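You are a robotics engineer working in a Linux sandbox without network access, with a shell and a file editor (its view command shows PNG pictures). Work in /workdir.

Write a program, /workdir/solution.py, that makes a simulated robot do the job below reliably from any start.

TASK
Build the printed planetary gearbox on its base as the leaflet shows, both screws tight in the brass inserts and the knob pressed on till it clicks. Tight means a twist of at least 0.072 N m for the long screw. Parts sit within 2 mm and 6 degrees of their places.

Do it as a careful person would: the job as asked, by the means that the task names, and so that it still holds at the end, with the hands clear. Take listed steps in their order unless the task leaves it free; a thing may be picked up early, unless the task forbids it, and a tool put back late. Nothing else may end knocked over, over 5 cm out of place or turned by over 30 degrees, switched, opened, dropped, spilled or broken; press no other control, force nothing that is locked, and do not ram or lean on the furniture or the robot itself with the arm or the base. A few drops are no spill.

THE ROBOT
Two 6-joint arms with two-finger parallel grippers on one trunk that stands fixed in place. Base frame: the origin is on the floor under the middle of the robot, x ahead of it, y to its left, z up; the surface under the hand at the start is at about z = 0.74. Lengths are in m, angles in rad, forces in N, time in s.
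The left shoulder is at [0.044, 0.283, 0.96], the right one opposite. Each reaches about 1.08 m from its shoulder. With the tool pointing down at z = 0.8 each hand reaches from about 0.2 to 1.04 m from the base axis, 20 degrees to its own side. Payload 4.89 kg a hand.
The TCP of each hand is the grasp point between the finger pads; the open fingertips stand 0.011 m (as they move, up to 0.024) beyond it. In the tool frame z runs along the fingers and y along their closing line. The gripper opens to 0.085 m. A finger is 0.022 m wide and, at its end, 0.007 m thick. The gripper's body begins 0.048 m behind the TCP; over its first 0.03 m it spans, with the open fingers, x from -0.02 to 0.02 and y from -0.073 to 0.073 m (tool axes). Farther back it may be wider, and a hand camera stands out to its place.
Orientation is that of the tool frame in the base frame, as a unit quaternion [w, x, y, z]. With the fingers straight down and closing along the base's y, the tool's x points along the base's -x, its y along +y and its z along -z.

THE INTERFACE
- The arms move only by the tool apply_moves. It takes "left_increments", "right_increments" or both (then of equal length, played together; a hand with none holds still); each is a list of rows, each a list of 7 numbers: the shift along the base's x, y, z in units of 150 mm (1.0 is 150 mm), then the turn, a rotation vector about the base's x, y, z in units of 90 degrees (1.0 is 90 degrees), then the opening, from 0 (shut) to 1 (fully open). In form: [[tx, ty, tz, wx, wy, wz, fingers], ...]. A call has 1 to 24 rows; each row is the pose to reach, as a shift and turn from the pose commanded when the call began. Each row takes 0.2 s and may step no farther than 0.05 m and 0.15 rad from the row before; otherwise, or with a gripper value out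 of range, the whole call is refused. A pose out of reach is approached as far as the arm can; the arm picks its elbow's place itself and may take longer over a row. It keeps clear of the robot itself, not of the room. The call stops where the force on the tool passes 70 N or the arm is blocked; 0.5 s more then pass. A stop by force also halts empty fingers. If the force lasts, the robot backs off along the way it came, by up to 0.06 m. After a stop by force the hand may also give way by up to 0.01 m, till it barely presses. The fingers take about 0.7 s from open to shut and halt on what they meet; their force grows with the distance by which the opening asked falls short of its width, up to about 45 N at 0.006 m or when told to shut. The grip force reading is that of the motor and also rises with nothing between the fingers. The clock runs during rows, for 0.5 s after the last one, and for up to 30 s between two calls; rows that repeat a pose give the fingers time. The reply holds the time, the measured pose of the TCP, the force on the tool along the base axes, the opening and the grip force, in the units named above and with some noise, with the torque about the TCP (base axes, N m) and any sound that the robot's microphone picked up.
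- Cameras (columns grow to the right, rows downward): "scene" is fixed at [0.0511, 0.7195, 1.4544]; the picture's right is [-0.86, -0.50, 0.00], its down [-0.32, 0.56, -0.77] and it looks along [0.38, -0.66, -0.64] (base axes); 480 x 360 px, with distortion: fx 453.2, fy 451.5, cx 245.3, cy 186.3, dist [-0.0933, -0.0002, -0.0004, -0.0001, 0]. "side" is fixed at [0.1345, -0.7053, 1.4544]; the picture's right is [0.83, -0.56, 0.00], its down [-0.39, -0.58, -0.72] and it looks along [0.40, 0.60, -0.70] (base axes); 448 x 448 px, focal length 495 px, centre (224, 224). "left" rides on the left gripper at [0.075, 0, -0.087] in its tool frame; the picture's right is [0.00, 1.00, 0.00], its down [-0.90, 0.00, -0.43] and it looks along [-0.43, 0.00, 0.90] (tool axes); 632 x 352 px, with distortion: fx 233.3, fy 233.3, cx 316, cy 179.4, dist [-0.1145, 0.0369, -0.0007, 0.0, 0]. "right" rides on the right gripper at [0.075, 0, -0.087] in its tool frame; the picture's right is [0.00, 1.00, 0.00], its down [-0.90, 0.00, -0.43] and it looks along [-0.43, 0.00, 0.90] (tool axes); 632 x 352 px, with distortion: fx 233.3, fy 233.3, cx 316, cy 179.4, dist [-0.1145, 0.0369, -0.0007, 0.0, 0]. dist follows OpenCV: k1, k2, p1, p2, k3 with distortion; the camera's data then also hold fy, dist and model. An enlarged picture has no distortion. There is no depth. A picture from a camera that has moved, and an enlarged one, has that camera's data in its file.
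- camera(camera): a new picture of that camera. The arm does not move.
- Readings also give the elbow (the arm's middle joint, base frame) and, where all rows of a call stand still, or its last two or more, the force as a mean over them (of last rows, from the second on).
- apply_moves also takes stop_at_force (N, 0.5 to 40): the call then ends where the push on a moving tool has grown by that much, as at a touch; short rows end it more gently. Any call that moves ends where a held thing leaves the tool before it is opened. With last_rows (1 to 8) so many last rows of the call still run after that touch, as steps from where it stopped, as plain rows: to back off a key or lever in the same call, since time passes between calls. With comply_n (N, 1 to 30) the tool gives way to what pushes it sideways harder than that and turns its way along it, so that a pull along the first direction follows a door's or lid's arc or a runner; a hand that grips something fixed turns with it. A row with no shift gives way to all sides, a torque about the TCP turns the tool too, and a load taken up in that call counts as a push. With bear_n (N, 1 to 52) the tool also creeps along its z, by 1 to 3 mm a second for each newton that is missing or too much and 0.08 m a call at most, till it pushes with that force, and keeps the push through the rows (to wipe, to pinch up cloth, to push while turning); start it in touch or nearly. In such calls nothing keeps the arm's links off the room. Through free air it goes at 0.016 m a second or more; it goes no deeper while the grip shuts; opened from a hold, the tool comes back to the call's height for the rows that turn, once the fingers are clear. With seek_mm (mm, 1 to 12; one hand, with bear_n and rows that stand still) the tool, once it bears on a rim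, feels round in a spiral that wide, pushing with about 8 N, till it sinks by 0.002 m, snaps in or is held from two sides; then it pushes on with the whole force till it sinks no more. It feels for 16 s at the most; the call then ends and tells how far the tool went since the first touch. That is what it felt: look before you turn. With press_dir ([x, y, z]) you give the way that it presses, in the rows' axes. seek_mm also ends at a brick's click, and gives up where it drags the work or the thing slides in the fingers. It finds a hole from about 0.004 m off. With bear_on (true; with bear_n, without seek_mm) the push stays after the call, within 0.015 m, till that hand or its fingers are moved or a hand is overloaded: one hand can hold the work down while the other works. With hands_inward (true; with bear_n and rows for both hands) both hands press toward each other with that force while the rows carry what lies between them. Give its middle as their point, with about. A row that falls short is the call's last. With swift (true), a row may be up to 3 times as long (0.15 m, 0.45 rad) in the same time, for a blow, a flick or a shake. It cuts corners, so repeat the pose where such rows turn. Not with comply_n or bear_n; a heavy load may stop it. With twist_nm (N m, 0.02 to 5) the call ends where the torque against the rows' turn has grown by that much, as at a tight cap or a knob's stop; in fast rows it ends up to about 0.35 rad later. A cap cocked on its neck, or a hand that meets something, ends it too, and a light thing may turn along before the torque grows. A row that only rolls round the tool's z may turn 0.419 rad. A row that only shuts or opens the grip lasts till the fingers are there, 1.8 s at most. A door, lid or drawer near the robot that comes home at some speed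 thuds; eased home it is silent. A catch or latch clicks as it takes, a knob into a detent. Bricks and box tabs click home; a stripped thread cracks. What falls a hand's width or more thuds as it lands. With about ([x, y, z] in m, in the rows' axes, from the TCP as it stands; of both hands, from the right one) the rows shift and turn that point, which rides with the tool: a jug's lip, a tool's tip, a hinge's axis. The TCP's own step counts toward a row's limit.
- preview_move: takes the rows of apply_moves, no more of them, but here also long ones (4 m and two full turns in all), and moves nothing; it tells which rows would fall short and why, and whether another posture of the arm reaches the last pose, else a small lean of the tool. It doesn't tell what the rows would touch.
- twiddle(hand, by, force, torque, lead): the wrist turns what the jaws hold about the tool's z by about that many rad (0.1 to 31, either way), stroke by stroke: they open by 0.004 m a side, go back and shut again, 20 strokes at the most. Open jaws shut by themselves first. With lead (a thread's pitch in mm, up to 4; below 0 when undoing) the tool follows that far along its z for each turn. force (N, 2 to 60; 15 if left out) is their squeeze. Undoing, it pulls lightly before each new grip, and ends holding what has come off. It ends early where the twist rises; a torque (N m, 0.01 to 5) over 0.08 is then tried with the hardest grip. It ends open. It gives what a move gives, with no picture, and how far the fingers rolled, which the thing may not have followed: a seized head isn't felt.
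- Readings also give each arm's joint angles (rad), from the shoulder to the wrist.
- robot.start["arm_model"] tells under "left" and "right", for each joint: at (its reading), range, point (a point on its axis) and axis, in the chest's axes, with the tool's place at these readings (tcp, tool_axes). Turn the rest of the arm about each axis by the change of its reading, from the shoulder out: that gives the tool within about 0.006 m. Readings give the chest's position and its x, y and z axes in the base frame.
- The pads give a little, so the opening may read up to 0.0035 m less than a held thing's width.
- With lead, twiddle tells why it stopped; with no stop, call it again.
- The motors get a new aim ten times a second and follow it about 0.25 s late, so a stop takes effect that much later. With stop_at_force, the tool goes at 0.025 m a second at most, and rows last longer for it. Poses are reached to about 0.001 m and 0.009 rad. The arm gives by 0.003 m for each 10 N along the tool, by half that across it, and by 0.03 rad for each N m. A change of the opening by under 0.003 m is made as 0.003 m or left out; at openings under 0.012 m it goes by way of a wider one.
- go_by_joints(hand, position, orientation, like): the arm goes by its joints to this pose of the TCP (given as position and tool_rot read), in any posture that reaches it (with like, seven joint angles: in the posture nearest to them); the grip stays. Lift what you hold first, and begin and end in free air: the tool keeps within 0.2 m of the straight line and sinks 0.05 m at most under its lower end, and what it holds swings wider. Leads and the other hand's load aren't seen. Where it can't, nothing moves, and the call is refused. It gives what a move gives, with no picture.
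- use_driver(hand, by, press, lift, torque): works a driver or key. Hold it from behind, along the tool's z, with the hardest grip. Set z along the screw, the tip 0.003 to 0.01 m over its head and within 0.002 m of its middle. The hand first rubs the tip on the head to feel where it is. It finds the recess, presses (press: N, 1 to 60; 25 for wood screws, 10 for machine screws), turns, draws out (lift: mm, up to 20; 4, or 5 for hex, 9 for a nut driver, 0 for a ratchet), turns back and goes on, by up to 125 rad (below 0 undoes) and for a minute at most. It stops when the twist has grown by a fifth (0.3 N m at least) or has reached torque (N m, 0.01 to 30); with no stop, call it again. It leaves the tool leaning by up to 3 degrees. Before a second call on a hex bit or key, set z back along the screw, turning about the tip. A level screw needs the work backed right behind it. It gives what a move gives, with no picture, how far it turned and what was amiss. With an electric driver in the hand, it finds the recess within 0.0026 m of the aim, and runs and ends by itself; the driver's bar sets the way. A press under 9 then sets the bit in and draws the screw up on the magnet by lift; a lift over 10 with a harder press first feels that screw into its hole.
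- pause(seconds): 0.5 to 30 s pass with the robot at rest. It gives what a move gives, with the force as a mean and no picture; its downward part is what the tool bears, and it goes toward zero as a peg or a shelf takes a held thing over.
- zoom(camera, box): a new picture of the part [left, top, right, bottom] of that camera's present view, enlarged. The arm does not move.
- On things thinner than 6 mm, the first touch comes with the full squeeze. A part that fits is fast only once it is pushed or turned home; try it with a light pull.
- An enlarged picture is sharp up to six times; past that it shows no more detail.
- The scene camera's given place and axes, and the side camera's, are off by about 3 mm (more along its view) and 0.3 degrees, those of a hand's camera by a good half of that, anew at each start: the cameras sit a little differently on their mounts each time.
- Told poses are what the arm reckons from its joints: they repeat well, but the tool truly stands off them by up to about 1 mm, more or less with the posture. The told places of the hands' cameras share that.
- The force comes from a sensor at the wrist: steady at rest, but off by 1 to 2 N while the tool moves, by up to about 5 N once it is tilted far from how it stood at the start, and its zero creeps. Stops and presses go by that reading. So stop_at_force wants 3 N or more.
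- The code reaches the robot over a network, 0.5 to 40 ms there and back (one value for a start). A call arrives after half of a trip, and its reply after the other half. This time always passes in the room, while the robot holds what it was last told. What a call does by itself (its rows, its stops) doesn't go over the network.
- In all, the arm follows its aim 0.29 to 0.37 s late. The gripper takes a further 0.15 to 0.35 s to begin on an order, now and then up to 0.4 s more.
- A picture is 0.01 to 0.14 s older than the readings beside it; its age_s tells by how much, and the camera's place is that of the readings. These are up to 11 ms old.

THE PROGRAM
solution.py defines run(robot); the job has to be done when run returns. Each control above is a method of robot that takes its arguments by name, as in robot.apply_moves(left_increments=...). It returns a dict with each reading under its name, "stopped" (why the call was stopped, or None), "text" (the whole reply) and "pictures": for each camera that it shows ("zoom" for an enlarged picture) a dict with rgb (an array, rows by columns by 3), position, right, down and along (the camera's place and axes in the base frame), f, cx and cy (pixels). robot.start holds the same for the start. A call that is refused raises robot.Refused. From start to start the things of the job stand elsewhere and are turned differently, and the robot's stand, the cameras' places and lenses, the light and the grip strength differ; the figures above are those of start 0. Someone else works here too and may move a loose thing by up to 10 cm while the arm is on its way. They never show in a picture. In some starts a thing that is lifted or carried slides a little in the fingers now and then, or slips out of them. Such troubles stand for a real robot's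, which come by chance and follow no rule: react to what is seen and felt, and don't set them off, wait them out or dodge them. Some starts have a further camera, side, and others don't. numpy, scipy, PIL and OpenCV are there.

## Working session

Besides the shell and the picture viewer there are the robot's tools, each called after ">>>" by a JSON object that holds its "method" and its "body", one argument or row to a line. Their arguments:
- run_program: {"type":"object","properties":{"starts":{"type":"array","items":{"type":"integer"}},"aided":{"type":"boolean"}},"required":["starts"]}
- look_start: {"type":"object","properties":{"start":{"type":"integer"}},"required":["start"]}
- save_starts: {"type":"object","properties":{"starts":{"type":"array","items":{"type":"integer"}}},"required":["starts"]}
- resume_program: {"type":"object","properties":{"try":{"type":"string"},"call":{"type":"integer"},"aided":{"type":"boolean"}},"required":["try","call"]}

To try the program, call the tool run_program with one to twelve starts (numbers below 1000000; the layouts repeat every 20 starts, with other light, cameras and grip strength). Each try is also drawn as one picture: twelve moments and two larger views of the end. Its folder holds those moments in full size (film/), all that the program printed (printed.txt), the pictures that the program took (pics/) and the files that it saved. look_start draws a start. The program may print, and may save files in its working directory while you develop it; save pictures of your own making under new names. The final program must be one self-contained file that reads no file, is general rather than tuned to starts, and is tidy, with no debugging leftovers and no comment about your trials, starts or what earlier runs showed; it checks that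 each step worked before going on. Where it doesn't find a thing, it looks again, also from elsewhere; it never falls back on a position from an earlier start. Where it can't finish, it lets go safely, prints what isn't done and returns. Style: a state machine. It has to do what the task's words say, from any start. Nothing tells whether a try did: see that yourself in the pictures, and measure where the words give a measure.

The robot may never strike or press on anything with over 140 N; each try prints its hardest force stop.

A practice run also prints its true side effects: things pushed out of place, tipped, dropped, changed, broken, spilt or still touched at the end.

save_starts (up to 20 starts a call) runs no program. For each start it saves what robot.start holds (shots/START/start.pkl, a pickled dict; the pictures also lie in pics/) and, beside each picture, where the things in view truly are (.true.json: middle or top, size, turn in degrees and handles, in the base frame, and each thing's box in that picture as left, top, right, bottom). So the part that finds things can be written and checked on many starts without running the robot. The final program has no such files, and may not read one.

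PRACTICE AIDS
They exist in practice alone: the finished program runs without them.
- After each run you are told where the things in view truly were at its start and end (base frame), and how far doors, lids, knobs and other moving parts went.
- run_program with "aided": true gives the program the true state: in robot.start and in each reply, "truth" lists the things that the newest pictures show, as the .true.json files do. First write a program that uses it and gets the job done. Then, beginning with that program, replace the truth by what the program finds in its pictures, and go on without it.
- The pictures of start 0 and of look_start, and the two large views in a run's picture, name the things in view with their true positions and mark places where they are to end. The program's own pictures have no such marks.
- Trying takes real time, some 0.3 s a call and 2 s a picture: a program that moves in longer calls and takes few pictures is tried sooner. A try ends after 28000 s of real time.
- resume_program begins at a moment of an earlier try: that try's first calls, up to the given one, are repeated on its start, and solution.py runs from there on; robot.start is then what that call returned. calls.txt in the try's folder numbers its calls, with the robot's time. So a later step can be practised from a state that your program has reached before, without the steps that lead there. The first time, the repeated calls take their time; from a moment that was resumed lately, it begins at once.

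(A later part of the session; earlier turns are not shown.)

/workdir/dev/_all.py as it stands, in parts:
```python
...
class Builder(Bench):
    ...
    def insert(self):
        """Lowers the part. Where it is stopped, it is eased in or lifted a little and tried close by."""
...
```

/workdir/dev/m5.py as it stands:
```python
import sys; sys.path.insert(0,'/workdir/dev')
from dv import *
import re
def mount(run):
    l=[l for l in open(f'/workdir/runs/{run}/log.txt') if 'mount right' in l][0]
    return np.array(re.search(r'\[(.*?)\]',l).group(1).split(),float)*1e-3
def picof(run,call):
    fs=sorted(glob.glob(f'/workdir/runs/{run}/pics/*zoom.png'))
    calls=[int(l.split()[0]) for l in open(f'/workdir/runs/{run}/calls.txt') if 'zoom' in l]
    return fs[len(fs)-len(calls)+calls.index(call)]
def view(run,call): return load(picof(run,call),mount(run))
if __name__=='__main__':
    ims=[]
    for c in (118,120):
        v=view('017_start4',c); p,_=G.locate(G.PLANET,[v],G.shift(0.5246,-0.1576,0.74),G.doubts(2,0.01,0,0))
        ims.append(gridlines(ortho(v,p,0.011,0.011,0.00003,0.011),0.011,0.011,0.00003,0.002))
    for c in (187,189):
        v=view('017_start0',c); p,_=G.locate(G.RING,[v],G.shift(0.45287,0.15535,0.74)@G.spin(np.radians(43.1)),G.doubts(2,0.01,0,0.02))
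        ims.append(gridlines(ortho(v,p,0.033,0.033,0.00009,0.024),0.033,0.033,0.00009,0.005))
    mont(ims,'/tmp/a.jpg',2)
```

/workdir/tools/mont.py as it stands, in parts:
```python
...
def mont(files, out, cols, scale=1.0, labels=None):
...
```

```bash
cd /workdir; cat src/e_survey.py src/c_kinds.py
```

```text
# ---------------------------------------------------------------- finding things on the table

# Ranges of brightness, red against green and blue against green, as logarithms against the table's.
COLOURS = {
    "table": ((-1.2, 0.7), (-0.10, 0.09), (-0.12, 0.09)),
    "yellow": ((-0.8, 1), (0.1, 0.5), (-2, -0.42)),
    "wood": ((-0.3, 1.2), (0.15, 0.6), (-0.6, -0.05)),
    "orange": ((-1, 1), (0.5, 1.2), (-1.2, -0.2)),
    "red": ((-1.5, 1), (0.5, 2), (-0.18, 0.35)),
    "teal": ((-1.2, 1), (-1.2, -0.17), (0, 0.35)),
    "blue": ((-1.2, 1), (-1.2, -0.05), (0.45, 2)),
    "grey": ((-0.7, 0.6), (0.03, 0.33), (0.06, 0.35)),
    "pale": ((-1.4, 1.5), (0.07, 0.45), (-0.2, 0.35)),
    "dim": ((-4, -0.15), (-0.1, 0.45), (-0.15, 0.5)),
    "black": ((-4, -0.6), (-0.15, 0.45), (-0.05, 0.5)),
}
AREA = np.array([[0.10, -0.70], [0.90, 0.65]])
FAR = 0.75   # how far ahead the hands go for a part


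def area_points(cell, height):
    x, y = np.meshgrid(*(np.arange(low, high, cell) for low, high in AREA.T), indexing="ij")
    return np.dstack([x, y, np.full_like(x, height)])


MAP_CELL = 1 * MM
MAP_POINTS = area_points(MAP_CELL, TABLE)


def map_cells(points):
    cells = np.round((points[..., :2] - AREA[0]) / MAP_CELL).astype(int)
    return tuple(np.moveaxis(np.clip(cells, 0, np.array(MAP_POINTS.shape[:2]) - 1), -1, 0))


def depth_map(mask):
    """How far each cell lies inside a part of the map."""
    return cv2.distanceTransform(mask.astype(np.uint8), cv2.DIST_L2, 3) * MAP_CELL


def ring_kernel(inner, outer, cell):
    line = np.arange(-int(outer / cell), int(outer / cell) + 1) * cell
    radius = np.hypot(*np.meshgrid(line, line))
    kernel = ((radius >= inner) & (radius <= outer)).astype(np.float32)
    return kernel / kernel.sum()


class Survey:
    """A set of pictures of the table from above."""

    CELL = 1.5 * MM

    def __init__(self, views):
        self.views = views
        bare = area_points(0.01, TABLE)[15:45, 40:100]
        pixels = np.vstack([sample(view.image(), view.project(bare)).reshape(-1, 3) for view in views])
        table = np.nanmedian(pixels, axis=0)
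        self.colours = []
        for view in views:
            red, green, blue = np.log((view.image() + 4) / (table + 4)).transpose(2, 0, 1)
            tones = np.dstack([(red + green + blue) / 3, red - green, blue - green])
            masks = {name: cv2.inRange(tones, *np.array(ranges, float).T) > 0
                     for name, ranges in COLOURS.items()}
            self.colours.append(dict(masks, light=tones[..., 0].copy(), all=np.ones(red.shape, bool)))
        self.bare, self.covered, self.shut_off = self.map_table()

    def map_table(self):
        """Maps of the table: where it is bare, where it is covered, and where no part is to be expected.

        That is off the table, and on or behind a large thing such as the leaflet with its pictures of parts.
        """
        bare = np.zeros(MAP_POINTS.shape[:2], np.uint8)
        for index, view in enumerate(self.views):
            pixels = np.array([view.project(row) for row in MAP_POINTS], np.float32)
            bare |= self.colour(index, "table", pixels) > 0.5
        _, labels, stats, _ = cv2.connectedComponentsWithStats(cv2.morphologyEx(bare, cv2.MORPH_OPEN, np.ones((5, 5))))
        bare = labels == 1 + stats[1:, cv2.CC_STAT_AREA].argmax()
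        top, table = np.argwhere(bare)[::7, ::-1], np.zeros(bare.shape, np.uint8)
        cv2.fillConvexPoly(table, cv2.convexHull(np.vstack([top, top + (0, len(bare))]).astype(np.int32)), 1)
        covered = (table > 0) & ~bare
        large = depth_map(depth_map(covered) < 0.065) < 0.072
        return bare, covered, np.logical_or.accumulate(large) | (table == 0) | (MAP_POINTS[..., 0] > FAR)

    def colour(self, index, name, pixels):
        return sample(self.colours[index][name].astype(np.float32), pixels)

    def nearest(self, point, count=3):
        views = [view for view in self.views if view.shows(point[None], 12)[0]]
        return sorted(views, key=lambda view: np.linalg.norm(view.eye - point))[:count]

    def peaks(self, maps, points, count, least, spacing):
        """The strongest places of maps over the table, one map for each picture. Two must show a place."""
        strength = np.sort(maps, axis=0)[-2:].mean(0) * np.where(self.shut_off[map_cells(points)], 0.4, 1)
        peaks, least = [], max(least, 0.3 * strength.max())
        while len(peaks) < count and strength.max() > least:
            row, column = np.unravel_index(strength.argmax(), strength.shape)
            peaks.append((points[row, column], strength.max()))
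            cv2.circle(strength, (int(column), int(row)), int(spacing / self.CELL), 0, -1)
        return peaks

    def spots(self, kind, count):
        """The places that look most like the kind's mark."""
        height, rings = kind.mark[:2]
        points = area_points(self.CELL, TABLE + height * MM)
        marks = []
        for index, view in enumerate(self.views):
            pixels, mark = view.project(points), 0
            for name, inner, outer, weight in rings:
                seen = self.colour(index, name, pixels)
                kernel = ring_kernel(inner * MM, outer * MM, self.CELL)
                mark = mark + weight * cv2.filter2D(np.nan_to_num(seen), -1, kernel)
            marks.append(np.where(np.isnan(seen), 0, mark))
        return self.peaks(marks, points, count, 0.12, max(12 * MM, kind.width / 2))

    def changes(self, earlier, kind, ignored, count):
        """The places that show edges which the earlier survey lacks, but for those on a map of ignored places."""
        points, maps = area_points(self.CELL, TABLE + 6 * MM), []
        ignored = cv2.dilate(ignored.astype(np.uint8), np.ones((13, 13)))[map_cells(points)]
        for views in zip(self.views, earlier.views):
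            new, old = (sample(view.edginess(), view.project(points)) for view in views)
            gain = np.nan_to_num(new - 1.3 * cv2.dilate(np.nan_to_num(old, nan=9), np.ones((3, 3))))
            gain = np.clip(gain, 0, 0.25) * (1 - ignored)
            maps.append(cv2.GaussianBlur(gain, (0, 0), max(kind.size / 4, 6 * MM) / self.CELL))
        return self.peaks(maps, points, count, 0.002, max(15 * MM, kind.size / 2))

    def measure(self, kind, poses, reach=6 * MM):
        """Fits a thing near the one of these poses that suits the pictures best, resting as its kind does."""
        views = self.nearest(carry(poses[0], UP * kind.height))
        if not views:
            return Fit(poses[0])
        doubt = doubts(5, 1, 0.2 if tilt_of(poses[0]) > 0.1 else 0, 0.2 if kind.period else 0)
        starts = best_of(kind.shape, views, poses, grid(reach, 1.5 * MM), 1.5 * MM, 2)
        found = best_fit(fit(kind.shape, views, start, doubt, 2.5 * MM, kind.middle) for start in starts)
        lowest = carry(found.place, kind.hull)[:, 2].min()
        drop = min((TABLE + ground * MM - lowest for _, ground in kind.rests), key=abs)
        return found._replace(place=shift(z=drop) @ found.place)

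    def find(self, kind, count=1):
        """The likeliest poses of things of a kind as they are laid out, the best first."""
        pivot = np.r_[kind.mark[2], 0] * MM if len(kind.mark) > 2 else kind.middle
        candidates = []
        for spot, mark in self.spots(kind, count + (11 if kind is BASE else 4)):
            fits = []
            for tilt, ground in kind.rests:
                if not (tilt and fits[0].share > 0.45):
                    fits.append(self.measure(kind, rest_poses(kind, tilt, ground, spot, pivot)))
            found = max(fits, key=lambda found: found.share)
            candidates.append((found.place, found.share + 0.4 * min(mark, 1) - 0.2 * self.shut_off[map_cells(spot)]))
        kept = []
        for place, merit in sorted(candidates, key=lambda candidate: -candidate[1]):
            if merit > 0.25 and all(apart(place, other) > 12 * MM for other in kept):
                kept.append(place)
        return kept[:count]


# ---------------------------------------------------------------- the things of the kit

PINS = [(15 * np.cos(a), 15 * np.sin(a)) for a in np.arange(3) * 2 * np.pi / 3]
INSERTS = [(-22.5, 22.5), (22.5, -22.5)]
DOWEL_HOLES = [(22.5, 22.5), (-22.5, -22.5)]
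CORNERS = INSERTS + DOWEL_HOLES
RACK_SLOTS = [-52.5, -17.5, 17.5, 52.5]
PLANET_PEGS = [(x, y) for x in (-20, 22, 64) for y in (-28, 28)]
BEARING_PEGS = [(-62, -28), (-62, 28)]


class Kind:
    """A sort of thing. Its frame has the origin at its lower end and z up, as it is built in. Sizes in mm.

    mark: height and rings (colour, inner and outer radius, weight) by which it is spotted
    period: the turn after which it looks the same, 0 if it is round
    width, middle: size and height of the section that is gripped; tips: where the fingertips reach to
    rests: tilt (degrees) and height of the ground under it, for the ways in which it is laid out
    falls: tilts at which it may lie after a fall
    sure: the share of its edges that must agree with a picture
    teeth: the height of a gear's upper face
    """

    def __init__(self, name, shape, mark=None, period=0.0, width=0.0, middle=0.0, tips=0.0,
                 rests=((0, 0),), falls=(), either_way=False, sure=0.5, teeth=0.0):
        self.name, self.shape, self.mark, self.period = name, shape, mark, period
        self.width, self.middle, self.tips = width * MM, UP * middle * MM, tips * MM
        self.rests, self.falls, self.either_way, self.sure, self.teeth = rests, falls, either_way, sure, teeth
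        self.hull = np.vstack(shape.hulls())
        self.height = self.hull[:, 2].max()
        self.size = np.ptp(self.hull, axis=0).max()
        self.stands = self.height < 0.05


def carrier(stem, low):
    shape = Shape().cylinder(stem, 0, low).cylinder(20, low + 0.65, low + 7.35, ANY)
    shape.rim(20, low + 7.35).rim(20, low + 0.65).cylinder(2.45, low + 8, low + 17.7, ANY, PINS)
    return shape.rim(1.55, low + 19, ANY, PINS).rim(2.45, low + 17.7, ANY, PINS)


def square(high):
    shape = Shape().box(29.05, 29.05, 0, high).outline(29.05, 29.05, high).outline(29.05, 29.05, 0)
    return shape.rim(2.72, high, DARKER, CORNERS).rim(2.72, 0, DARKER, CORNERS)


BASE = Kind("base", Shape().box(60, 45, 0, 10).box(29, 29, 10, 30)
            .rim(3.2, 10, DARKER, [(x, y) for x in (-50, 50) for y in (-35, 35)])
            .outline(29.05, 29.05, 30).rim(11.12, 30, DARKER).rim(4.5, 30, YELLOWER, INSERTS)
            .rim(2.26, 30, DARKER, INSERTS).rim(2.6, 30, DARKER, DOWEL_HOLES),
            (30, [("grey", 13, 26, 0.6), ("table", 30, 42, -1), ("light", 13, 20, 0.6), ("light", 0, 9, -0.6)]),
            np.pi, sure=0.3)
BEARING = Kind("bearing", Shape().cylinder(11, 0, 7, ANY).rim(3.97, 7).rim(5.97, 7, LIGHTER).rim(9.38, 7, DARKER)
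               .rim(11, 7).rim(11, 0).rim(3.97, 0).rim(5.97, 0, LIGHTER).rim(9.38, 0, DARKER),
               (20, [("dim", 6.5, 9, 1), ("dim", 12, 16, -1), ("dim", 3.5, 5.5, -0.3)]),
               width=22, middle=5, tips=2.5, rests=[(0, 13), (0, 0), (0, 6)], falls=(18, 35, 65, 90),
               either_way=True)
OUTPUT_CARRIER = Kind("output carrier", carrier(3.95, 16), (22, [("red", 0, 14, 1)]), 2 * np.pi / 3,
                      width=40, middle=20, tips=15.5, rests=[(0, 0), (45, 0)], falls=(25, 90, 133, 180), sure=0.4)
MIDDLE_CARRIER = Kind("middle carrier", carrier(8.6, 13), (20, [("teal", 0, 14, 1)]), 2 * np.pi / 3,
                      width=40, middle=17, tips=14.5, rests=[(0, 0), (49, 0)], falls=(25, 90, 133, 180), sure=0.4)
PLANET = Kind("planet", Shape().cylinder(6, 0, 12).cylinder(8.5, 2, 10, YELLOWER).rim(2.59, 12, DARKER)
              .rim(6.03, 12, LIGHTER).rim(2.59, 0, DARKER).rim(6.03, 0, LIGHTER),
              (13, [("yellow", 3, 7, 1), ("yellow", 12, 16, -1)]),
              width=17, middle=7, tips=3, rests=[(0, 0), (0, 6)], falls=(15, 30, 50, 70, 90),
              either_way=True, teeth=12)
RING = Kind("ring", square(24).rim(23.9, 24, DARKER).rim(23.9, 0, DARKER),
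            (24, [("orange", 25, 29, 1), ("orange", 38, 44, -1)]), np.pi / 2,
            width=58, middle=15, tips=8, falls=(12, 30, 90), either_way=True)
SUN = Kind("sun gear", Shape().cylinder(8.6, 0, 11.5, LIGHTER).cylinder(3.95, 13, 40.7, ANY).rim(2.8, 42)
           .rim(3.95, 40.7).rim(5.9, 11.6),
           (11, [("pale", 3, 8, 1.1), ("pale", 13, 18, -0.75), ("table", 13, 18, 0.75), ("all", 13, 18, -0.75)]),
           width=8, middle=30, tips=20, falls=(25, 70, 88, 103), sure=0.3, teeth=12)
COVER = Kind("cover", square(8).rim(11.16, 8, DARKER).rim(4.4, 4).rim(4.4, 0),
             (18, [("grey", 12, 26, 1), ("table", 38, 44, 0.3), ("all", 38, 44, -0.3)]), np.pi / 2,
             width=58, middle=4, tips=0.8, rests=[(0, 10), (0, 0)], falls=(12, 28, 90, 180), sure=0.4)
KNOB = Kind("knob", Shape().cylinder(9, 0, 11, DARKER).cylinder(17, 11.1, 21.05, DARKER).rim(17, 21.05, DARKER)
            .rim(17, 11.1, DARKER).rim(9, 0, DARKER),
            (20, [("black", 0, 14, 1), ("black", 21, 26, -1)]),
            width=34, middle=16, tips=10.5, falls=(25, 54, 90, 180), sure=0.35)
DOWEL = Kind("dowel", Shape().cylinder(2.5, 1.5, 76.5, ANY).cylinder(1.4, 0, 78).rim(2.5, 1.5).rim(2.5, 76.5)
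             .rim(1.4, 0).rim(1.4, 78),
             width=5, middle=65, tips=52, rests=[(0, 6), (0, 10)], either_way=True, sure=0.4)
SCREW_HEAD = (Shape().cylinder(4.5, 61, 64, ANY).cylinder(3.6, 64, 65).rim(4.5, 61).rim(4.5, 64)
              .rim(3.6, 65).rim(2.75, 65))
SCREW = Kind("screw", SCREW_HEAD.plus(Shape().cylinder(2.6, 0, 61, ANY).rim(2.5, 0), 0 * UP),
             width=9, middle=62.5, tips=58, rests=[(0, 6), (0, 29)], sure=0.35)
DRIVER = Kind("driver", Shape().box(21, 21, 123, 222).box(16, 16, 222, 226).cylinder(12, 98, 123)
              .cylinder(3.45, 30, 98, ANY).cylinder(3.05, 13.6, 30, ANY).cylinder(1.5, 9, 13.6).rim(3.05, 13.6)
              .outline(5.1, 1.15, 226, LIGHTER).outline(1.15, 5.1, 226, LIGHTER)
              .panel(21.1, 12.9, 130.6, 195.9, DARKER).panel(-21.1, 12.9, 130.6, 195.9, DARKER),
              (135, [("blue", 0, 20, 1)]), np.pi, width=42, middle=200, tips=180, sure=0.4)
BLOCK = Kind("block", Shape().box(52.5, 35, 0, 70).outline(52.5, 35, 70).outline(52.5, 35, 0, REDDER)
             .rim(5, 70, DARKER), period=np.pi, sure=0.3)
RACK = Kind("rack", Shape().box(67.5, 12, 0, 36).outline(67.5, 12.1, 36, LIGHTER)
            .box(27, 22, 0, 22, (-40.4, -50)).outline(27, 22, 22, LIGHTER, (-40.4, -50))
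            .rim(4, 22, DARKER, [(-40.4, -50)]).box(50, 23, 0, 12, (38, -50))
            .rim(9.05, 12, DARKER, [(12.5, -50), (62.5, -50)]).box(79, 45, 0, 6, (9, -30)),
            (22, [("light", 0, 3, -0.6), ("light", 6, 10, 0.6), ("wood", 7, 18, 0.6), ("all", 7, 18, -0.6)],
             (-40.4, -50)), 2 * np.pi)
BOARD = Kind("board", Shape().box(85, 50, 0, 6).outline(85, 50, 6, REDDER)
             .cylinder(2.5, 6, 14, at=PLANET_PEGS).cylinder(8, 6, 13, at=BEARING_PEGS)
             .cylinder(3.5, 13, 18, at=BEARING_PEGS), period=2 * np.pi, sure=0.3)
```

```bash
cd /workdir; cat tools/p.py tools/z.py; cat dev/a.py; cat /tmp/t5.py; grep -A14 "== carry \[dowel 1\] call 79" runs/036_start142/log.txt | cut -c1-220; grep -A14 "== carry \[dowel 2\] call 126" runs/036_start140/log.txt | cut -c1-220
```

```text
import sys; sys.path.insert(0,'/workdir/dev')
from m5 import *
run=sys.argv[1]; calls=list(map(int,sys.argv[2:]))
mont([picof(run,c) for c in calls],'/workdir/v/a.jpg',2,1,calls)
"""all zoom pictures of a run between two calls"""
import sys; sys.path.insert(0,'/workdir/dev')
from m5 import *
run=sys.argv[1]; a,b=int(sys.argv[2]),int(sys.argv[3]); cols=int(sys.argv[4]) if len(sys.argv)>4 else 4
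zs=[int(l.split()[0]) for l in open(f'/workdir/runs/{run}/calls.txt') if 'zoom' in l]
zs=[z for z in zs if a<=z<=b]
mont([cv2.imread(picof(run,c))[:,106:526] for c in zs],'/workdir/v/a.jpg',cols,min(1,1500/cols/420),zs)
import sys; sys.path.insert(0,'/workdir/dev')
from dv import *
import wrap as W, re
class R: pass
def st(run,call):
    fs=sorted(glob.glob(f'/workdir/runs/{run}/state*.pkl')); f=[f for f in fs if int(f[-8:-4])<=call][-1]
    return W.unpick(f,R())[1]
def axis(h,tool):
    across,wrist,out,up=h.joints(tool); UP=G.UP
    ahead,distance=np.cross(across,UP),np.hypot(out,up)
    cosine=(G.UPPER_ARM**2+distance**2-G.FOREARM**2)/(2*G.UPPER_ARM*distance)
    slope=np.arctan2(up,out)+np.arccos(np.clip(cosine,-1,1))
    elbow=h.shoulder+G.UPPER_ARM*(np.cos(slope)*ahead+np.sin(slope)*UP)
    return across,wrist,wrist+h.side*0.13*across,elbow
if __name__=='__main__':
  for run,call,dz in (('023_start76',74,0.003),('023_start69',601,0),('023_start69',610,0),('022_start45',0,0)):
    if call==0: continue
    B=st(run,call); h=B.right; tool=G.shift(z=dz)@B.approach
    across,wrist,end,elbow=axis(h,tool)
    d=[t for t in B.loose if t.kind is G.DRIVER][0]
    print(run,'tool',show(tool@G.DOWN),'driver',show(d.place)); print(' wrist',wrist,'end',end,'elbow',elbow,'shoulder',h.shoulder)
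    top=G.carry(d.place,[(x,y,0.224) for x in np.linspace(-.021,.021,7) for y in np.linspace(-.021,.021,7)])
    for name,a,b in (('forearm',end,elbow),('w1',wrist,end)):
        t=np.clip((top-a)@(b-a)/((b-a)@(b-a)),0,1); D=np.linalg.norm(top-(a+t[:,None]*(b-a)),axis=1); k=D.argmin()
        print('  ',name,'dist %.3f at t=%.2f'%(D[k],t[k]),'offset',top[k]-(a+t[k]*(b-a)),'across',(top[k]-(a+t[k]*(b-a)))@across)
    rel=B.relief(B.part); print('   gap',rel.gap(h.arm_points(tool),rel.known))
import sys; sys.path.insert(0,'/tmp')
from t4 import *
import re,time
def cases(run,kindname):
    out=[]; cur=None
    for l in open(f'/workdir/runs/{run}/log.txt'):
        if l.startswith('=='): cur=l
        m=re.match(r'\s+inspect\s+#(\d+) \[(.*?)\].*tilt\s+(\S+) share (\S+)\s+moved(.*)',l)
        if m and kindname in cur:
            p=np.array(m.group(2).split(),float)-np.array(m.group(5).split(),float)
            out.append((int(m.group(1)),p*1e-3,float(m.group(3)),float(m.group(4))))
    return out
def handof(run,call):
    import json
    d=json.load(open(picof(run,call)[:-4]+'.json')); 
    ls=[l for l in open(f'/workdir/runs/{run}/log.txt') if re.search(r'#(\d+) apply_moves: (left|right)',l) and int(re.search(r'#(\d+)',l).group(1))<call]
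    return re.search(r'apply_moves: (left|right)',ls[-1]).group(1)
sets=[('035_start135','sun gear',SUN,(187,211,223,235,265,285,333)),('035_start134','knob',KNOB,(184,207,225,237,243,261)),('035_start133','output carrier',OUTPUT_CARRIER,(91,)),('035_start134','output carrier',OUTPUT_CARRIER,(99,)),('035_start135','output carrier',OUTPUT_CARRIER,(96,)),('035_start130','cover',COVER,(182,442))]
for run,name,kind,calls in (sets if __name__=="__main__" else []):
    B=st(run,300)
    for call,p,tilt,share in cases(run,name):
        if call not in calls: continue
        views=zviews(run,call-5,call,getattr(B,handof(run,call)).mount); t=time.time()
        f=rummage(kind,views,p,[round((p[2]-TABLE-kind.width/2)*1e3)])
        print(run,name,call,p[:2],'was %.0f %.2f'%(tilt,share),'->',show(f.place),'%.2f'%f.share,f.count,'%.0fs'%(time.time()-t),flush=True)
== carry [dowel 1] call 79 t=196 real 327 cpu 70
      #80 apply_moves: left joints allow a turn about the tool's z of: [1.92, -4.014]
      #81 apply_moves: left joints allow a turn about the tool's z of: [2.967, -2.967]
    grasp          #82 [ 409.71  -41.52  801.50] yaw -148.1 tilt  0.2 share 0.51  in tool -0.43 -0.02 -0.20 
    measure_stack  #83 [ 433.20  -63.49  740.00] yaw   91.7 tilt  0.0 share 0.10  moved -0.41 -0.28  0.00
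dowel 1: the gearbox is not where it was
== recover [dowel 1] call 83 t=207 real 345 cpu 71
      #86 apply_moves: left joints allow a turn about the tool's z of: [2.967, -2.967]
      go<rise              #86 l [ 429.05  -29.52  875.48] yaw   32.2 tilt 93.5 err   0.0   0.0   0.0 F   3.3   1.1  -1.1 w 4.8 T -0.10 
      #87 apply_moves: left joints allow a turn about the tool's z of: [3.665, -2.269]
      #89 apply_moves: left joints allow a turn about the tool's z of: [3.491, -2.443]
    <genexpr>      #90 [ 433.57  -63.32  740.00] yaw   91.8 tilt  0.0 share 0.83  moved -0.04 -0.11  0.00
    <genexpr>      #90 [ 433.57  -63.32  740.00] yaw   91.8 tilt  0.0 share 0.83  moved -0.04 -0.11  0.00
    <genexpr>      #90 [ 433.57  -63.32  740.00] yaw -178.4 tilt  0.0 share 0.49  moved -0.03 -0.11  0.00
    <genexpr>      #90 [ 433.56  -63.32  740.00] yaw    1.7 tilt  0.0 share 0.48  moved -0.05 -0.11  0.00
== carry [dowel 2] call 126 t=280 real 457 cpu 80
      #127 apply_moves: right joints allow a turn about the tool's z of: [2.793, -3.142]
      #128 apply_moves: right joints allow a turn about the tool's z of: [2.793, -3.142]
    grasp          #129 [ 416.89  -32.22  802.65] yaw  168.3 tilt  0.3 share 0.59  in tool -0.08  0.00 -0.04 
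    measure_stack  #130 [ 396.98   -2.80  740.00] yaw   70.9 tilt  0.0 share 0.15  moved -0.21 -0.39  0.00
dowel 2: the gearbox is not where it was
== recover [dowel 2] call 130 t=286 real 470 cpu 81
      #133 apply_moves: right joints allow a turn about the tool's z of: [2.793, -3.142]
      go<rise              #133 r [ 429.44  -35.24  883.45] yaw  -11.4 tilt 65.3 err   0.0   0.0   0.0 F   3.0  -0.6  -2.0 w 4.8 T 0.05 
      #134 apply_moves: right joints allow a turn about the tool's z of: [2.443, -3.491]
      #136 apply_moves: right joints allow a turn about the tool's z of: [2.443, -3.665]
    <genexpr>      #137 [ 396.45   -2.94  740.00] yaw   71.0 tilt  0.0 share 0.90  moved -0.74 -0.54  0.00
    <genexpr>      #137 [ 396.45   -2.94  740.00] yaw   71.0 tilt  0.0 share 0.90  moved -0.74 -0.54  0.00
    <genexpr>      #137 [ 396.46   -2.95  740.00] yaw  161.0 tilt  0.0 share 0.42  moved -0.73 -0.55  0.00
    <genexpr>      #137 [ 396.45   -2.95  740.00] yaw  -19.0 tilt  0.0 share 0.42  moved -0.73 -0.54  0.00
```

```bash
cd /workdir; cat src/g_room.py; cat dev/wrap.py
```

```text
# ---------------------------------------------------------------- keeping clear

class Thing:
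    def __init__(self, kind, place, lost=False):
        self.kind, self.place = kind, place
        self.lost = lost   # whether it has to be looked for
        self.has_fallen = False

    @property
    def middle(self):
        return carry(self.place, self.kind.middle)

    @property
    def centre(self):
        return carry(self.place, UP * self.kind.height / 2)

    @property
    def top(self):
        return carry(self.place, UP * self.kind.height)

    @property
    def hull(self):
        return carry(self.place, self.kind.hull)

    @property
    def blind(self):
        return self.kind.shape, self.place


def height_map(things):
    """How high the things stand over each cell of the table; 0 where there is none."""
    heights = np.zeros(MAP_POINTS.shape[:2], np.float32)
    for thing in things:
        for hull in thing.kind.shape.hulls():
            points = carry(thing.place, hull)
            cells = np.round((points[:, :2] - AREA[0]) / MAP_CELL).astype(np.int32)
            low = np.maximum(cells.min(0), 0)
            patch = heights[low[0]:max(cells[:, 0].max() + 1, 0), low[1]:max(cells[:, 1].max() + 1, 0)]
            if patch.size:
                solid = np.zeros(patch.shape, np.float32)
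                cv2.fillConvexPoly(solid, cv2.convexHull((cells - low)[:, ::-1].copy()), points[:, 2].max())
                np.maximum(patch, solid, out=patch)
    return heights


class Room:
    """Where a survey shows the bare table, and cautious heights for whatever it shows beside the known things."""

    def __init__(self, survey, things):
        known = cv2.dilate(height_map(things), np.ones((13, 13))) > 0
        inside = depth_map(survey.covered & ~known)
        self.bare = survey.bare
        self.guessed = np.where(inside > 2 * MM, TABLE + np.minimum(3 * inside, 0.26), 0).astype(np.float32)


class Relief:
    """The heights over the table at one moment."""

    RADII = np.repeat([0, 1, 2, 3, 4.5, 6, 8, 10], 10) * MM
    STENCIL = RADII[:, None] * np.array([(np.cos(a), np.sin(a)) for a in np.arange(80) * 0.64])

    def __init__(self, room, things):
        self.bare, self.known = room.bare, height_map(things)
        self.heights = np.maximum(self.known, room.guessed)
        rods = height_map([thing for thing in things if 0 < thing.kind.width < 10 * MM])
        self.padded = np.maximum(self.known, cv2.dilate(rods, np.ones((45, 45))))   # for the arm's sparse points

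    def gap(self, rows, heights):
        """How far (to 12 mm) the points could shift sideways without touching; below 0 if they touch."""
        margin = rows[:, 3:]
        ground = np.maximum(heights[map_cells(rows[:, None, :2] + self.STENCIL * margin[..., None])], TABLE)
        hits = ground > rows[:, 2:3] - (margin - 1) * 6 * MM
        if hits[:, 0].any():
            return -hits[:, 0].sum() * MM
        return self.RADII[hits.any(0)].min() if hits.any() else 12 * MM

    def allows(self, hand, tool):
        """Whether the arm gets to a pose without touching the table or a known thing. It would not feel that."""
        return hand.reaches(tool) and self.gap(hand.arm_points(tool), self.padded) > 5 * MM

    def cramp(self, hand, tool, width):
        """The cost of the little room that a hand has at a pose."""
        gap = self.gap(hand.body_points(tool, width), self.heights)
        return 12 * MM / gap if gap > 0 else 25 - gap / MM

    def is_clear(self, hand, tool):
        """Whether the hand, with what it holds, is well clear of everything at a pose."""
        rows = hand.body_points(tool, max(hand.width, hand.opening))
        if hand.load:
            held = carry(tool @ hand.grasp, hand.load.kind.hull)
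            rows = np.vstack([rows, np.pad(held, ((0, 0), (0, 1)), constant_values=3)])
        return self.gap(rows, self.heights) >= 8 * MM

    def clear_above(self, hand, tool):
        """The pose, raised until the hand is well clear there."""
        while tool[2, 3] < 1.15 and not self.is_clear(hand, tool):
            tool = shift(z=0.01) @ tool
        return tool

    def free_spots(self, near, count):
        """Points on the bare table, far from everything on it and close to the given one."""
        room = depth_map(self.bare & (self.heights < TABLE))
        merit = np.minimum(room, 0.07) - 0.1 * np.linalg.norm(MAP_POINTS[..., :2] - near, axis=-1)
        for _ in range(count):
            row, column = np.unravel_index(merit.argmax(), merit.shape)
            cv2.circle(merit, (int(column), int(row)), int(0.07 / MAP_CELL), -1, -1)
            yield MAP_POINTS[row, column]

    def lay(self, kind, centres, headings):
        """How rods come to rest on the known things: rows of centre, heading and tilt."""
        along, pitches = np.linspace(-0.5, 0.5, 53) * kind.height, np.linspace(-0.6, 0.6, 121)[:, None]
        ways = np.column_stack([np.cos(headings), np.sin(headings), 0 * headings])
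        ground = np.maximum(self.known[map_cells(centres[:, None] + along[:, None] * ways[:, None])], TABLE)
        axis = ground + np.where(along > kind.height / 2 - 4 * MM, kind.width / 2, 2.5 * MM)
        is_under = np.abs(along) < kind.height / 2 * np.cos(pitches) + 0.5 * MM
        heights = ((axis[:, None] - along * np.tan(pitches)) * is_under).max(2)
        return np.column_stack([centres[:, :2], heights.min(1), headings, np.pi / 2 - pitches[heights.argmin(1), 0]])

    def grounds(self, point, reach):
        """The heights (mm over the table) on which a thing near a point is likeliest to lie."""
        around = np.maximum(self.known[map_cells(point + grid(reach, 4 * MM))], TABLE)
        levels, counts = np.unique(np.round((around - TABLE) / MM), return_counts=True)
        return [level for level in levels[np.argsort(-counts)[:2]] if level < 110] or [0]


"""dev wrapper: logs calls and fits, saves overlays and the state at every transition"""
import sys, os, time, pickle, traceback, io, copyreg
sys.path.insert(0,'/workdir/dev')
import dv; from dv import G, np, cv2, show, overlay, mont
class Proxy:
    def __init__(s,robot,n=0): s._r=robot; s.n=n; s.start=robot.start; s.Refused=robot.Refused; s.t=0
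    def __getattr__(s,name):
        f=getattr(s._r,name)
        def call(**k):
            r=f(**k); s.n+=1; s.t=r.get('t',s.t)
            extra=[l for l in r['text'].split('\n') if l and not l.startswith(('t:','left_','right_','chest'))]
            extra=[l for l in extra if 'by as much as was asked' not in l]
            if name!='zoom' and extra: print('      #%d %s: %s'%(s.n,name,' | '.join(extra)[:400]))
            return r
        return call
KINDS={v.name:v for v in vars(G).values() if isinstance(v,G.Kind)}
class Pick(pickle.Pickler):
    def persistent_id(s,o):
        if isinstance(o,Proxy): return 'robot'
        if isinstance(o,G.Kind): return 'kind:'+o.name
        if isinstance(o,G.Room):
            if not hasattr(o,'_file'):
                o._file='room%d.pkl'%s.n; pickle.dump({k:v for k,v in vars(o).items()},open(o._file,'wb'))
            return 'room:'+o._file
        if isinstance(o,G.Survey):
            if not hasattr(o,'_file'):
                o._file='survey%d.pkl'%s.n
                for v in o.views: v.softened={}
                pickle.dump(o.views,open(o._file,'wb'))
            return 'surv:'+o._file
def unpick(path,robot):
    class U(pickle.Unpickler):
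        def persistent_load(s,p):
            if p=='robot': return robot
            if p.startswith('kind:'): return KINDS[p[5:]]
            if p.startswith('surv:'): return G.Survey(pickle.load(open(os.path.join(os.path.dirname(path),p[5:]),'rb')))
            r=G.Room.__new__(G.Room); r.__dict__.update(pickle.load(open(os.path.join(os.path.dirname(path),p[5:]),'rb'))); del r._file; return r
    return U(open(path,'rb')).load()
def instrument(R,verbose=1):
    shots=[]; depth=[0]
    def logged(name,fn,get):
        def f(*a,**k):
            depth[0]+=1
            try: out=fn(*a,**k)
            finally: depth[0]-=1
            if depth[0]==0:
                shape,views,place=get(a,k); caller=sys._getframe(1).f_code.co_name
                d=(out[0][:3,3]-place[:3,3])*1e3
                print('    %-14s #%d %s share %.2f  moved %5.2f %5.2f %5.2f'%(caller,R.n,show(out[0]),out[1],*d))
                for v in views[-2:]:
                    im=overlay(v,shape,out[0],crop=250); cv2.putText(im,'%d %s %.2f'%(R.n,caller[:13],out[1]),(2,12),0,0.42,(0,255,255),1,cv2.LINE_AA); shots.append(im)
            return out
        return f
    def quiet(fn):
        def f(*a,**k):
            depth[0]+=1
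            try: return fn(*a,**k)
            finally: depth[0]-=1
        return f
    G.fit=logged('fit',G.fit,lambda a,k:(a[0],a[1],a[2]))
    G.locate=logged('locate',G.locate,lambda a,k:(k.get('shape') or (a[5] if len(a)>5 else a[0].shape),a[1],a[2]))
    G.rummage=logged('rummage',G.rummage,lambda a,k:(a[0].shape,a[1],G.pose(a[2])))
    fh=G.fit_held
    def held(kind,views,tool,grasp):
        depth[0]+=1
        try: out=fh(kind,views,tool,grasp)
        finally: depth[0]-=1
        d=(G.carry(G.inverse(tool)@out[0].place,kind.middle)-G.carry(grasp,kind.middle))*1e3
        print('    %-14s #%d %s share %.2f  in tool %5.2f %5.2f %5.2f %s'%('grasp',R.n,show(out[0].place),out[0].share,*d,'MOVED' if out[1] else ''))
        for v in views:
            im=overlay(v,kind.shape,out[0].place,crop=250); cv2.putText(im,'%d grasp %.2f'%(R.n,out[0].share),(2,12),0,0.42,(0,255,255),1,cv2.LINE_AA); shots.append(im)
        return out
    G.fit_held=held
    G.calibrate=quiet(G.calibrate); G.Survey.measure=quiet(G.Survey.measure)
    play=G.Hand.play
    def logplay(s,poses,**o):
        ok=False
        try:
            ok=play(s,poses,**o); return ok
        finally:
            f=sys._getframe(1); names=[]
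            while f and len(names)<2 and f.f_code.co_filename.endswith('_all.py'): names.append(f.f_code.co_name); f=f.f_back
            if verbose>1 or (verbose and (o or not ok or 'travel' not in names)) :
                e=(s.tool[:3,3]-poses[-1][:3,3])*1e3
                print('      %-20s #%d %s %s err %5.1f %5.1f %5.1f F %5.1f %5.1f %5.1f w %.1f T %.2f %s'%('<'.join(names),R.n,s.name[0],show(s.tool@G.DOWN),*e,*s.force,s.width*1e3,s.twist,'' if ok else 'STOP'))
    G.Hand.play=logplay
    return shots
def main(robot,resume=None,stop=None,verbose=1,hook=None,limit=5400):
    out=sys.stdout; sys.stdout=open('log.txt','w',buffering=1); err=''
    print(os.getcwd()); R=Proxy(robot); shots=instrument(R,verbose); t0=time.time(); c0=time.process_time()
    if resume:
        state,B,R.n=unpick(resume,R)
    else: state,B='survey',G.Builder(R)
    if hook: state=hook(B,state) or state
    for name,fn in list(vars(G.Builder).items()):
        if name in STATES:
            def mk(name,fn):
                def f(self):
                    if (stop and stop(self,name)) or time.time()-t0>limit or os.path.exists('/workdir/STOP') or os.path.exists('STOP'): raise KeyboardInterrupt
                    with open('state%04d.pkl'%R.n,'wb') as fh:
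                        p=Pick(fh); p.n=R.n; p.dump((name,self,R.n))
                    print('== %s [%s] call %d t=%.0f real %.0f cpu %.0f'%(name,G.STEPS[min(self.index,len(G.STEPS)-1)].name,R.n,R.t,time.time()-t0,time.process_time()-c0))
                    out=fn(self)
                    if name=='survey':
                        for t in self.things(): print('   ',t.kind.name,show(t.place))
                        for h in (self.right,self.left): print('    mount',h.name,h.mount*1e3)
                    if name=='choose' and out=='pick': print('    plan',self.hand.name,show(self.approach@G.DOWN),'part',show(self.part.place))
                    return out
                return f
            setattr(G.Builder,name,mk(name,fn))
    try: B.run(state)
    except KeyboardInterrupt: print('stopped as asked')
    except Exception as e: traceback.print_exc(file=sys.stdout); err=repr(e)[:150]
    for k in range(0,len(shots),30): mont(shots[k:k+30],'fits%d.jpg'%(k//30),6)
    import resource
    msg='END index %d calls %d real %.0f cpu %.0f mem %d %s'%(B.index,R.n,time.time()-t0,time.process_time()-c0,resource.getrusage(resource.RUSAGE_SELF).ru_maxrss//1024,err)
    print(msg); sys.stdout=out; print(msg)
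STATES=set('survey search choose pick carry insert release press check set_down steady drive check_screws recover give_up finish report'.split())
```

```bash
cd /workdir; python3 - <<'E'
import sys; sys.path.insert(0,'/workdir/dev')
from m5 import *
L=[('036_start142',83),('036_start140',130),('036_start139',98),('036_start139',99),('036_start137',193),('036_start138',723)]
mont([picof(r,c) for r,c in L],'/workdir/v/a.jpg',2,1,[r[-3:]+':'+str(c) for r,c in L])
E
grep -B2 -A30 "== search \[screw 1\] call 187" runs/036_start137/log.txt | grep -v "^      " | cut -c1-200;  grep -A90 "== search \[screw 1\] call 187" runs/036_start137/log.txt | grep inspect | cut -c1-200; ls runs/036_start137/film
```

```text
== choose [screw 1] call 187 t=380 real 617 cpu 77
== search [screw 1] call 187 t=380 real 617 cpu 77
    inspect        #193 [ 421.28 -210.34  745.12] yaw   -0.0 tilt  1.0 share 0.11  moved -15.91  6.64 -35.38
    inspect        #218 [ 524.42 -221.22  745.47] yaw    0.0 tilt  1.3 share 0.07  moved -16.58 -14.72  0.97
    inspect        #193 [ 421.28 -210.34  745.12] yaw   -0.0 tilt  1.0 share 0.11  moved -15.91  6.64 -35.38
    inspect        #218 [ 524.42 -221.22  745.47] yaw    0.0 tilt  1.3 share 0.07  moved -16.58 -14.72  0.97
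    inspect        #224 [ 500.53 -189.26  746.55] yaw   -0.0 tilt  0.8 share 0.05  moved -23.97 -9.76  2.05
    inspect        #230 [ 501.36 -207.61  747.09] yaw   -0.0 tilt  1.9 share 0.10  moved -12.64 15.39  2.59
    inspect        #236 [ 419.54 -105.18  770.15] yaw   -0.0 tilt  0.5 share 0.15  moved -25.46  8.32 25.65
    inspect        #242 [ 493.38 -201.05  746.13] yaw    0.0 tilt  0.6 share 0.08  moved -4.12 -5.05  1.63
    inspect        #248 [ 448.05 -129.05  743.55] yaw    0.0 tilt  1.0 share 0.09  moved -25.45 -2.05 -0.95
    inspect        #254 [ 406.19  -82.82  746.09] yaw   -0.0 tilt  1.6 share 0.34  moved -9.06 -29.16 -84.41
    inspect        #260 [ 418.34 -201.29  770.07] yaw   -0.0 tilt  1.4 share 0.10  moved -18.85 15.68 -10.43
    inspect        #274 [ 438.85  -65.67  767.04] yaw    0.0 tilt  8.2 share 0.20  moved 21.11 21.30 -63.46
00_0s.png
01_58s.png
02_129s.png
03_187s.png
04_266s.png
05_373s.png
06_467s.png
07_648s.png
08_893s.png
09_1104s.png
10_1300s.png
11_1457s.pngTraceback (most recent call last):
  File "<stdin>", line 4, in <module>
  File "/workdir/dev/m5.py", line 10, in picof
    return fs[len(fs)-len(calls)+calls.index(call)]
                                 ~~~~~~~~~~~^^^^^^
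ValueError: 98 is not in list
```

View /workdir/v/a.jpg

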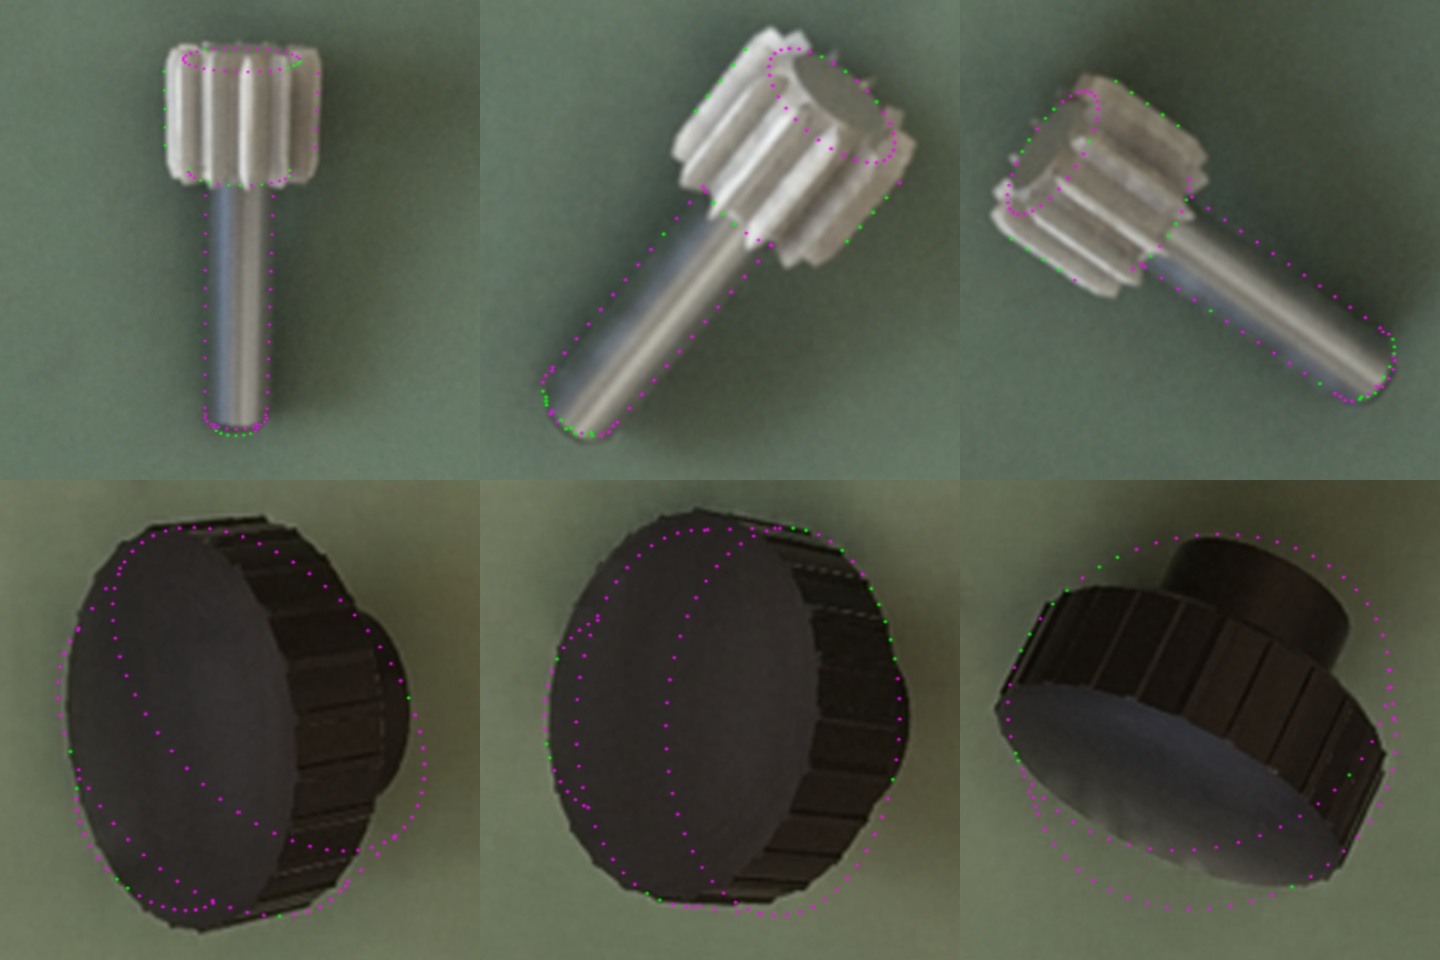

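```bash
cd /workdir; python3 - <<'E'
import sys; sys.path.insert(0,'/workdir/dev')
from m5 import *
L=[('036_start142',83),('036_start140',130),('036_start139',99),('036_start139',104),('036_start137',189),('036_start137',193),('036_start138',719),('036_start138',723)]
mont([picof(r,c) for r,c in L],'/workdir/v/a.jpg',2,1,[r[-3:]+':'+str(c) for r,c in L])
E
```

```text
(no output)
```

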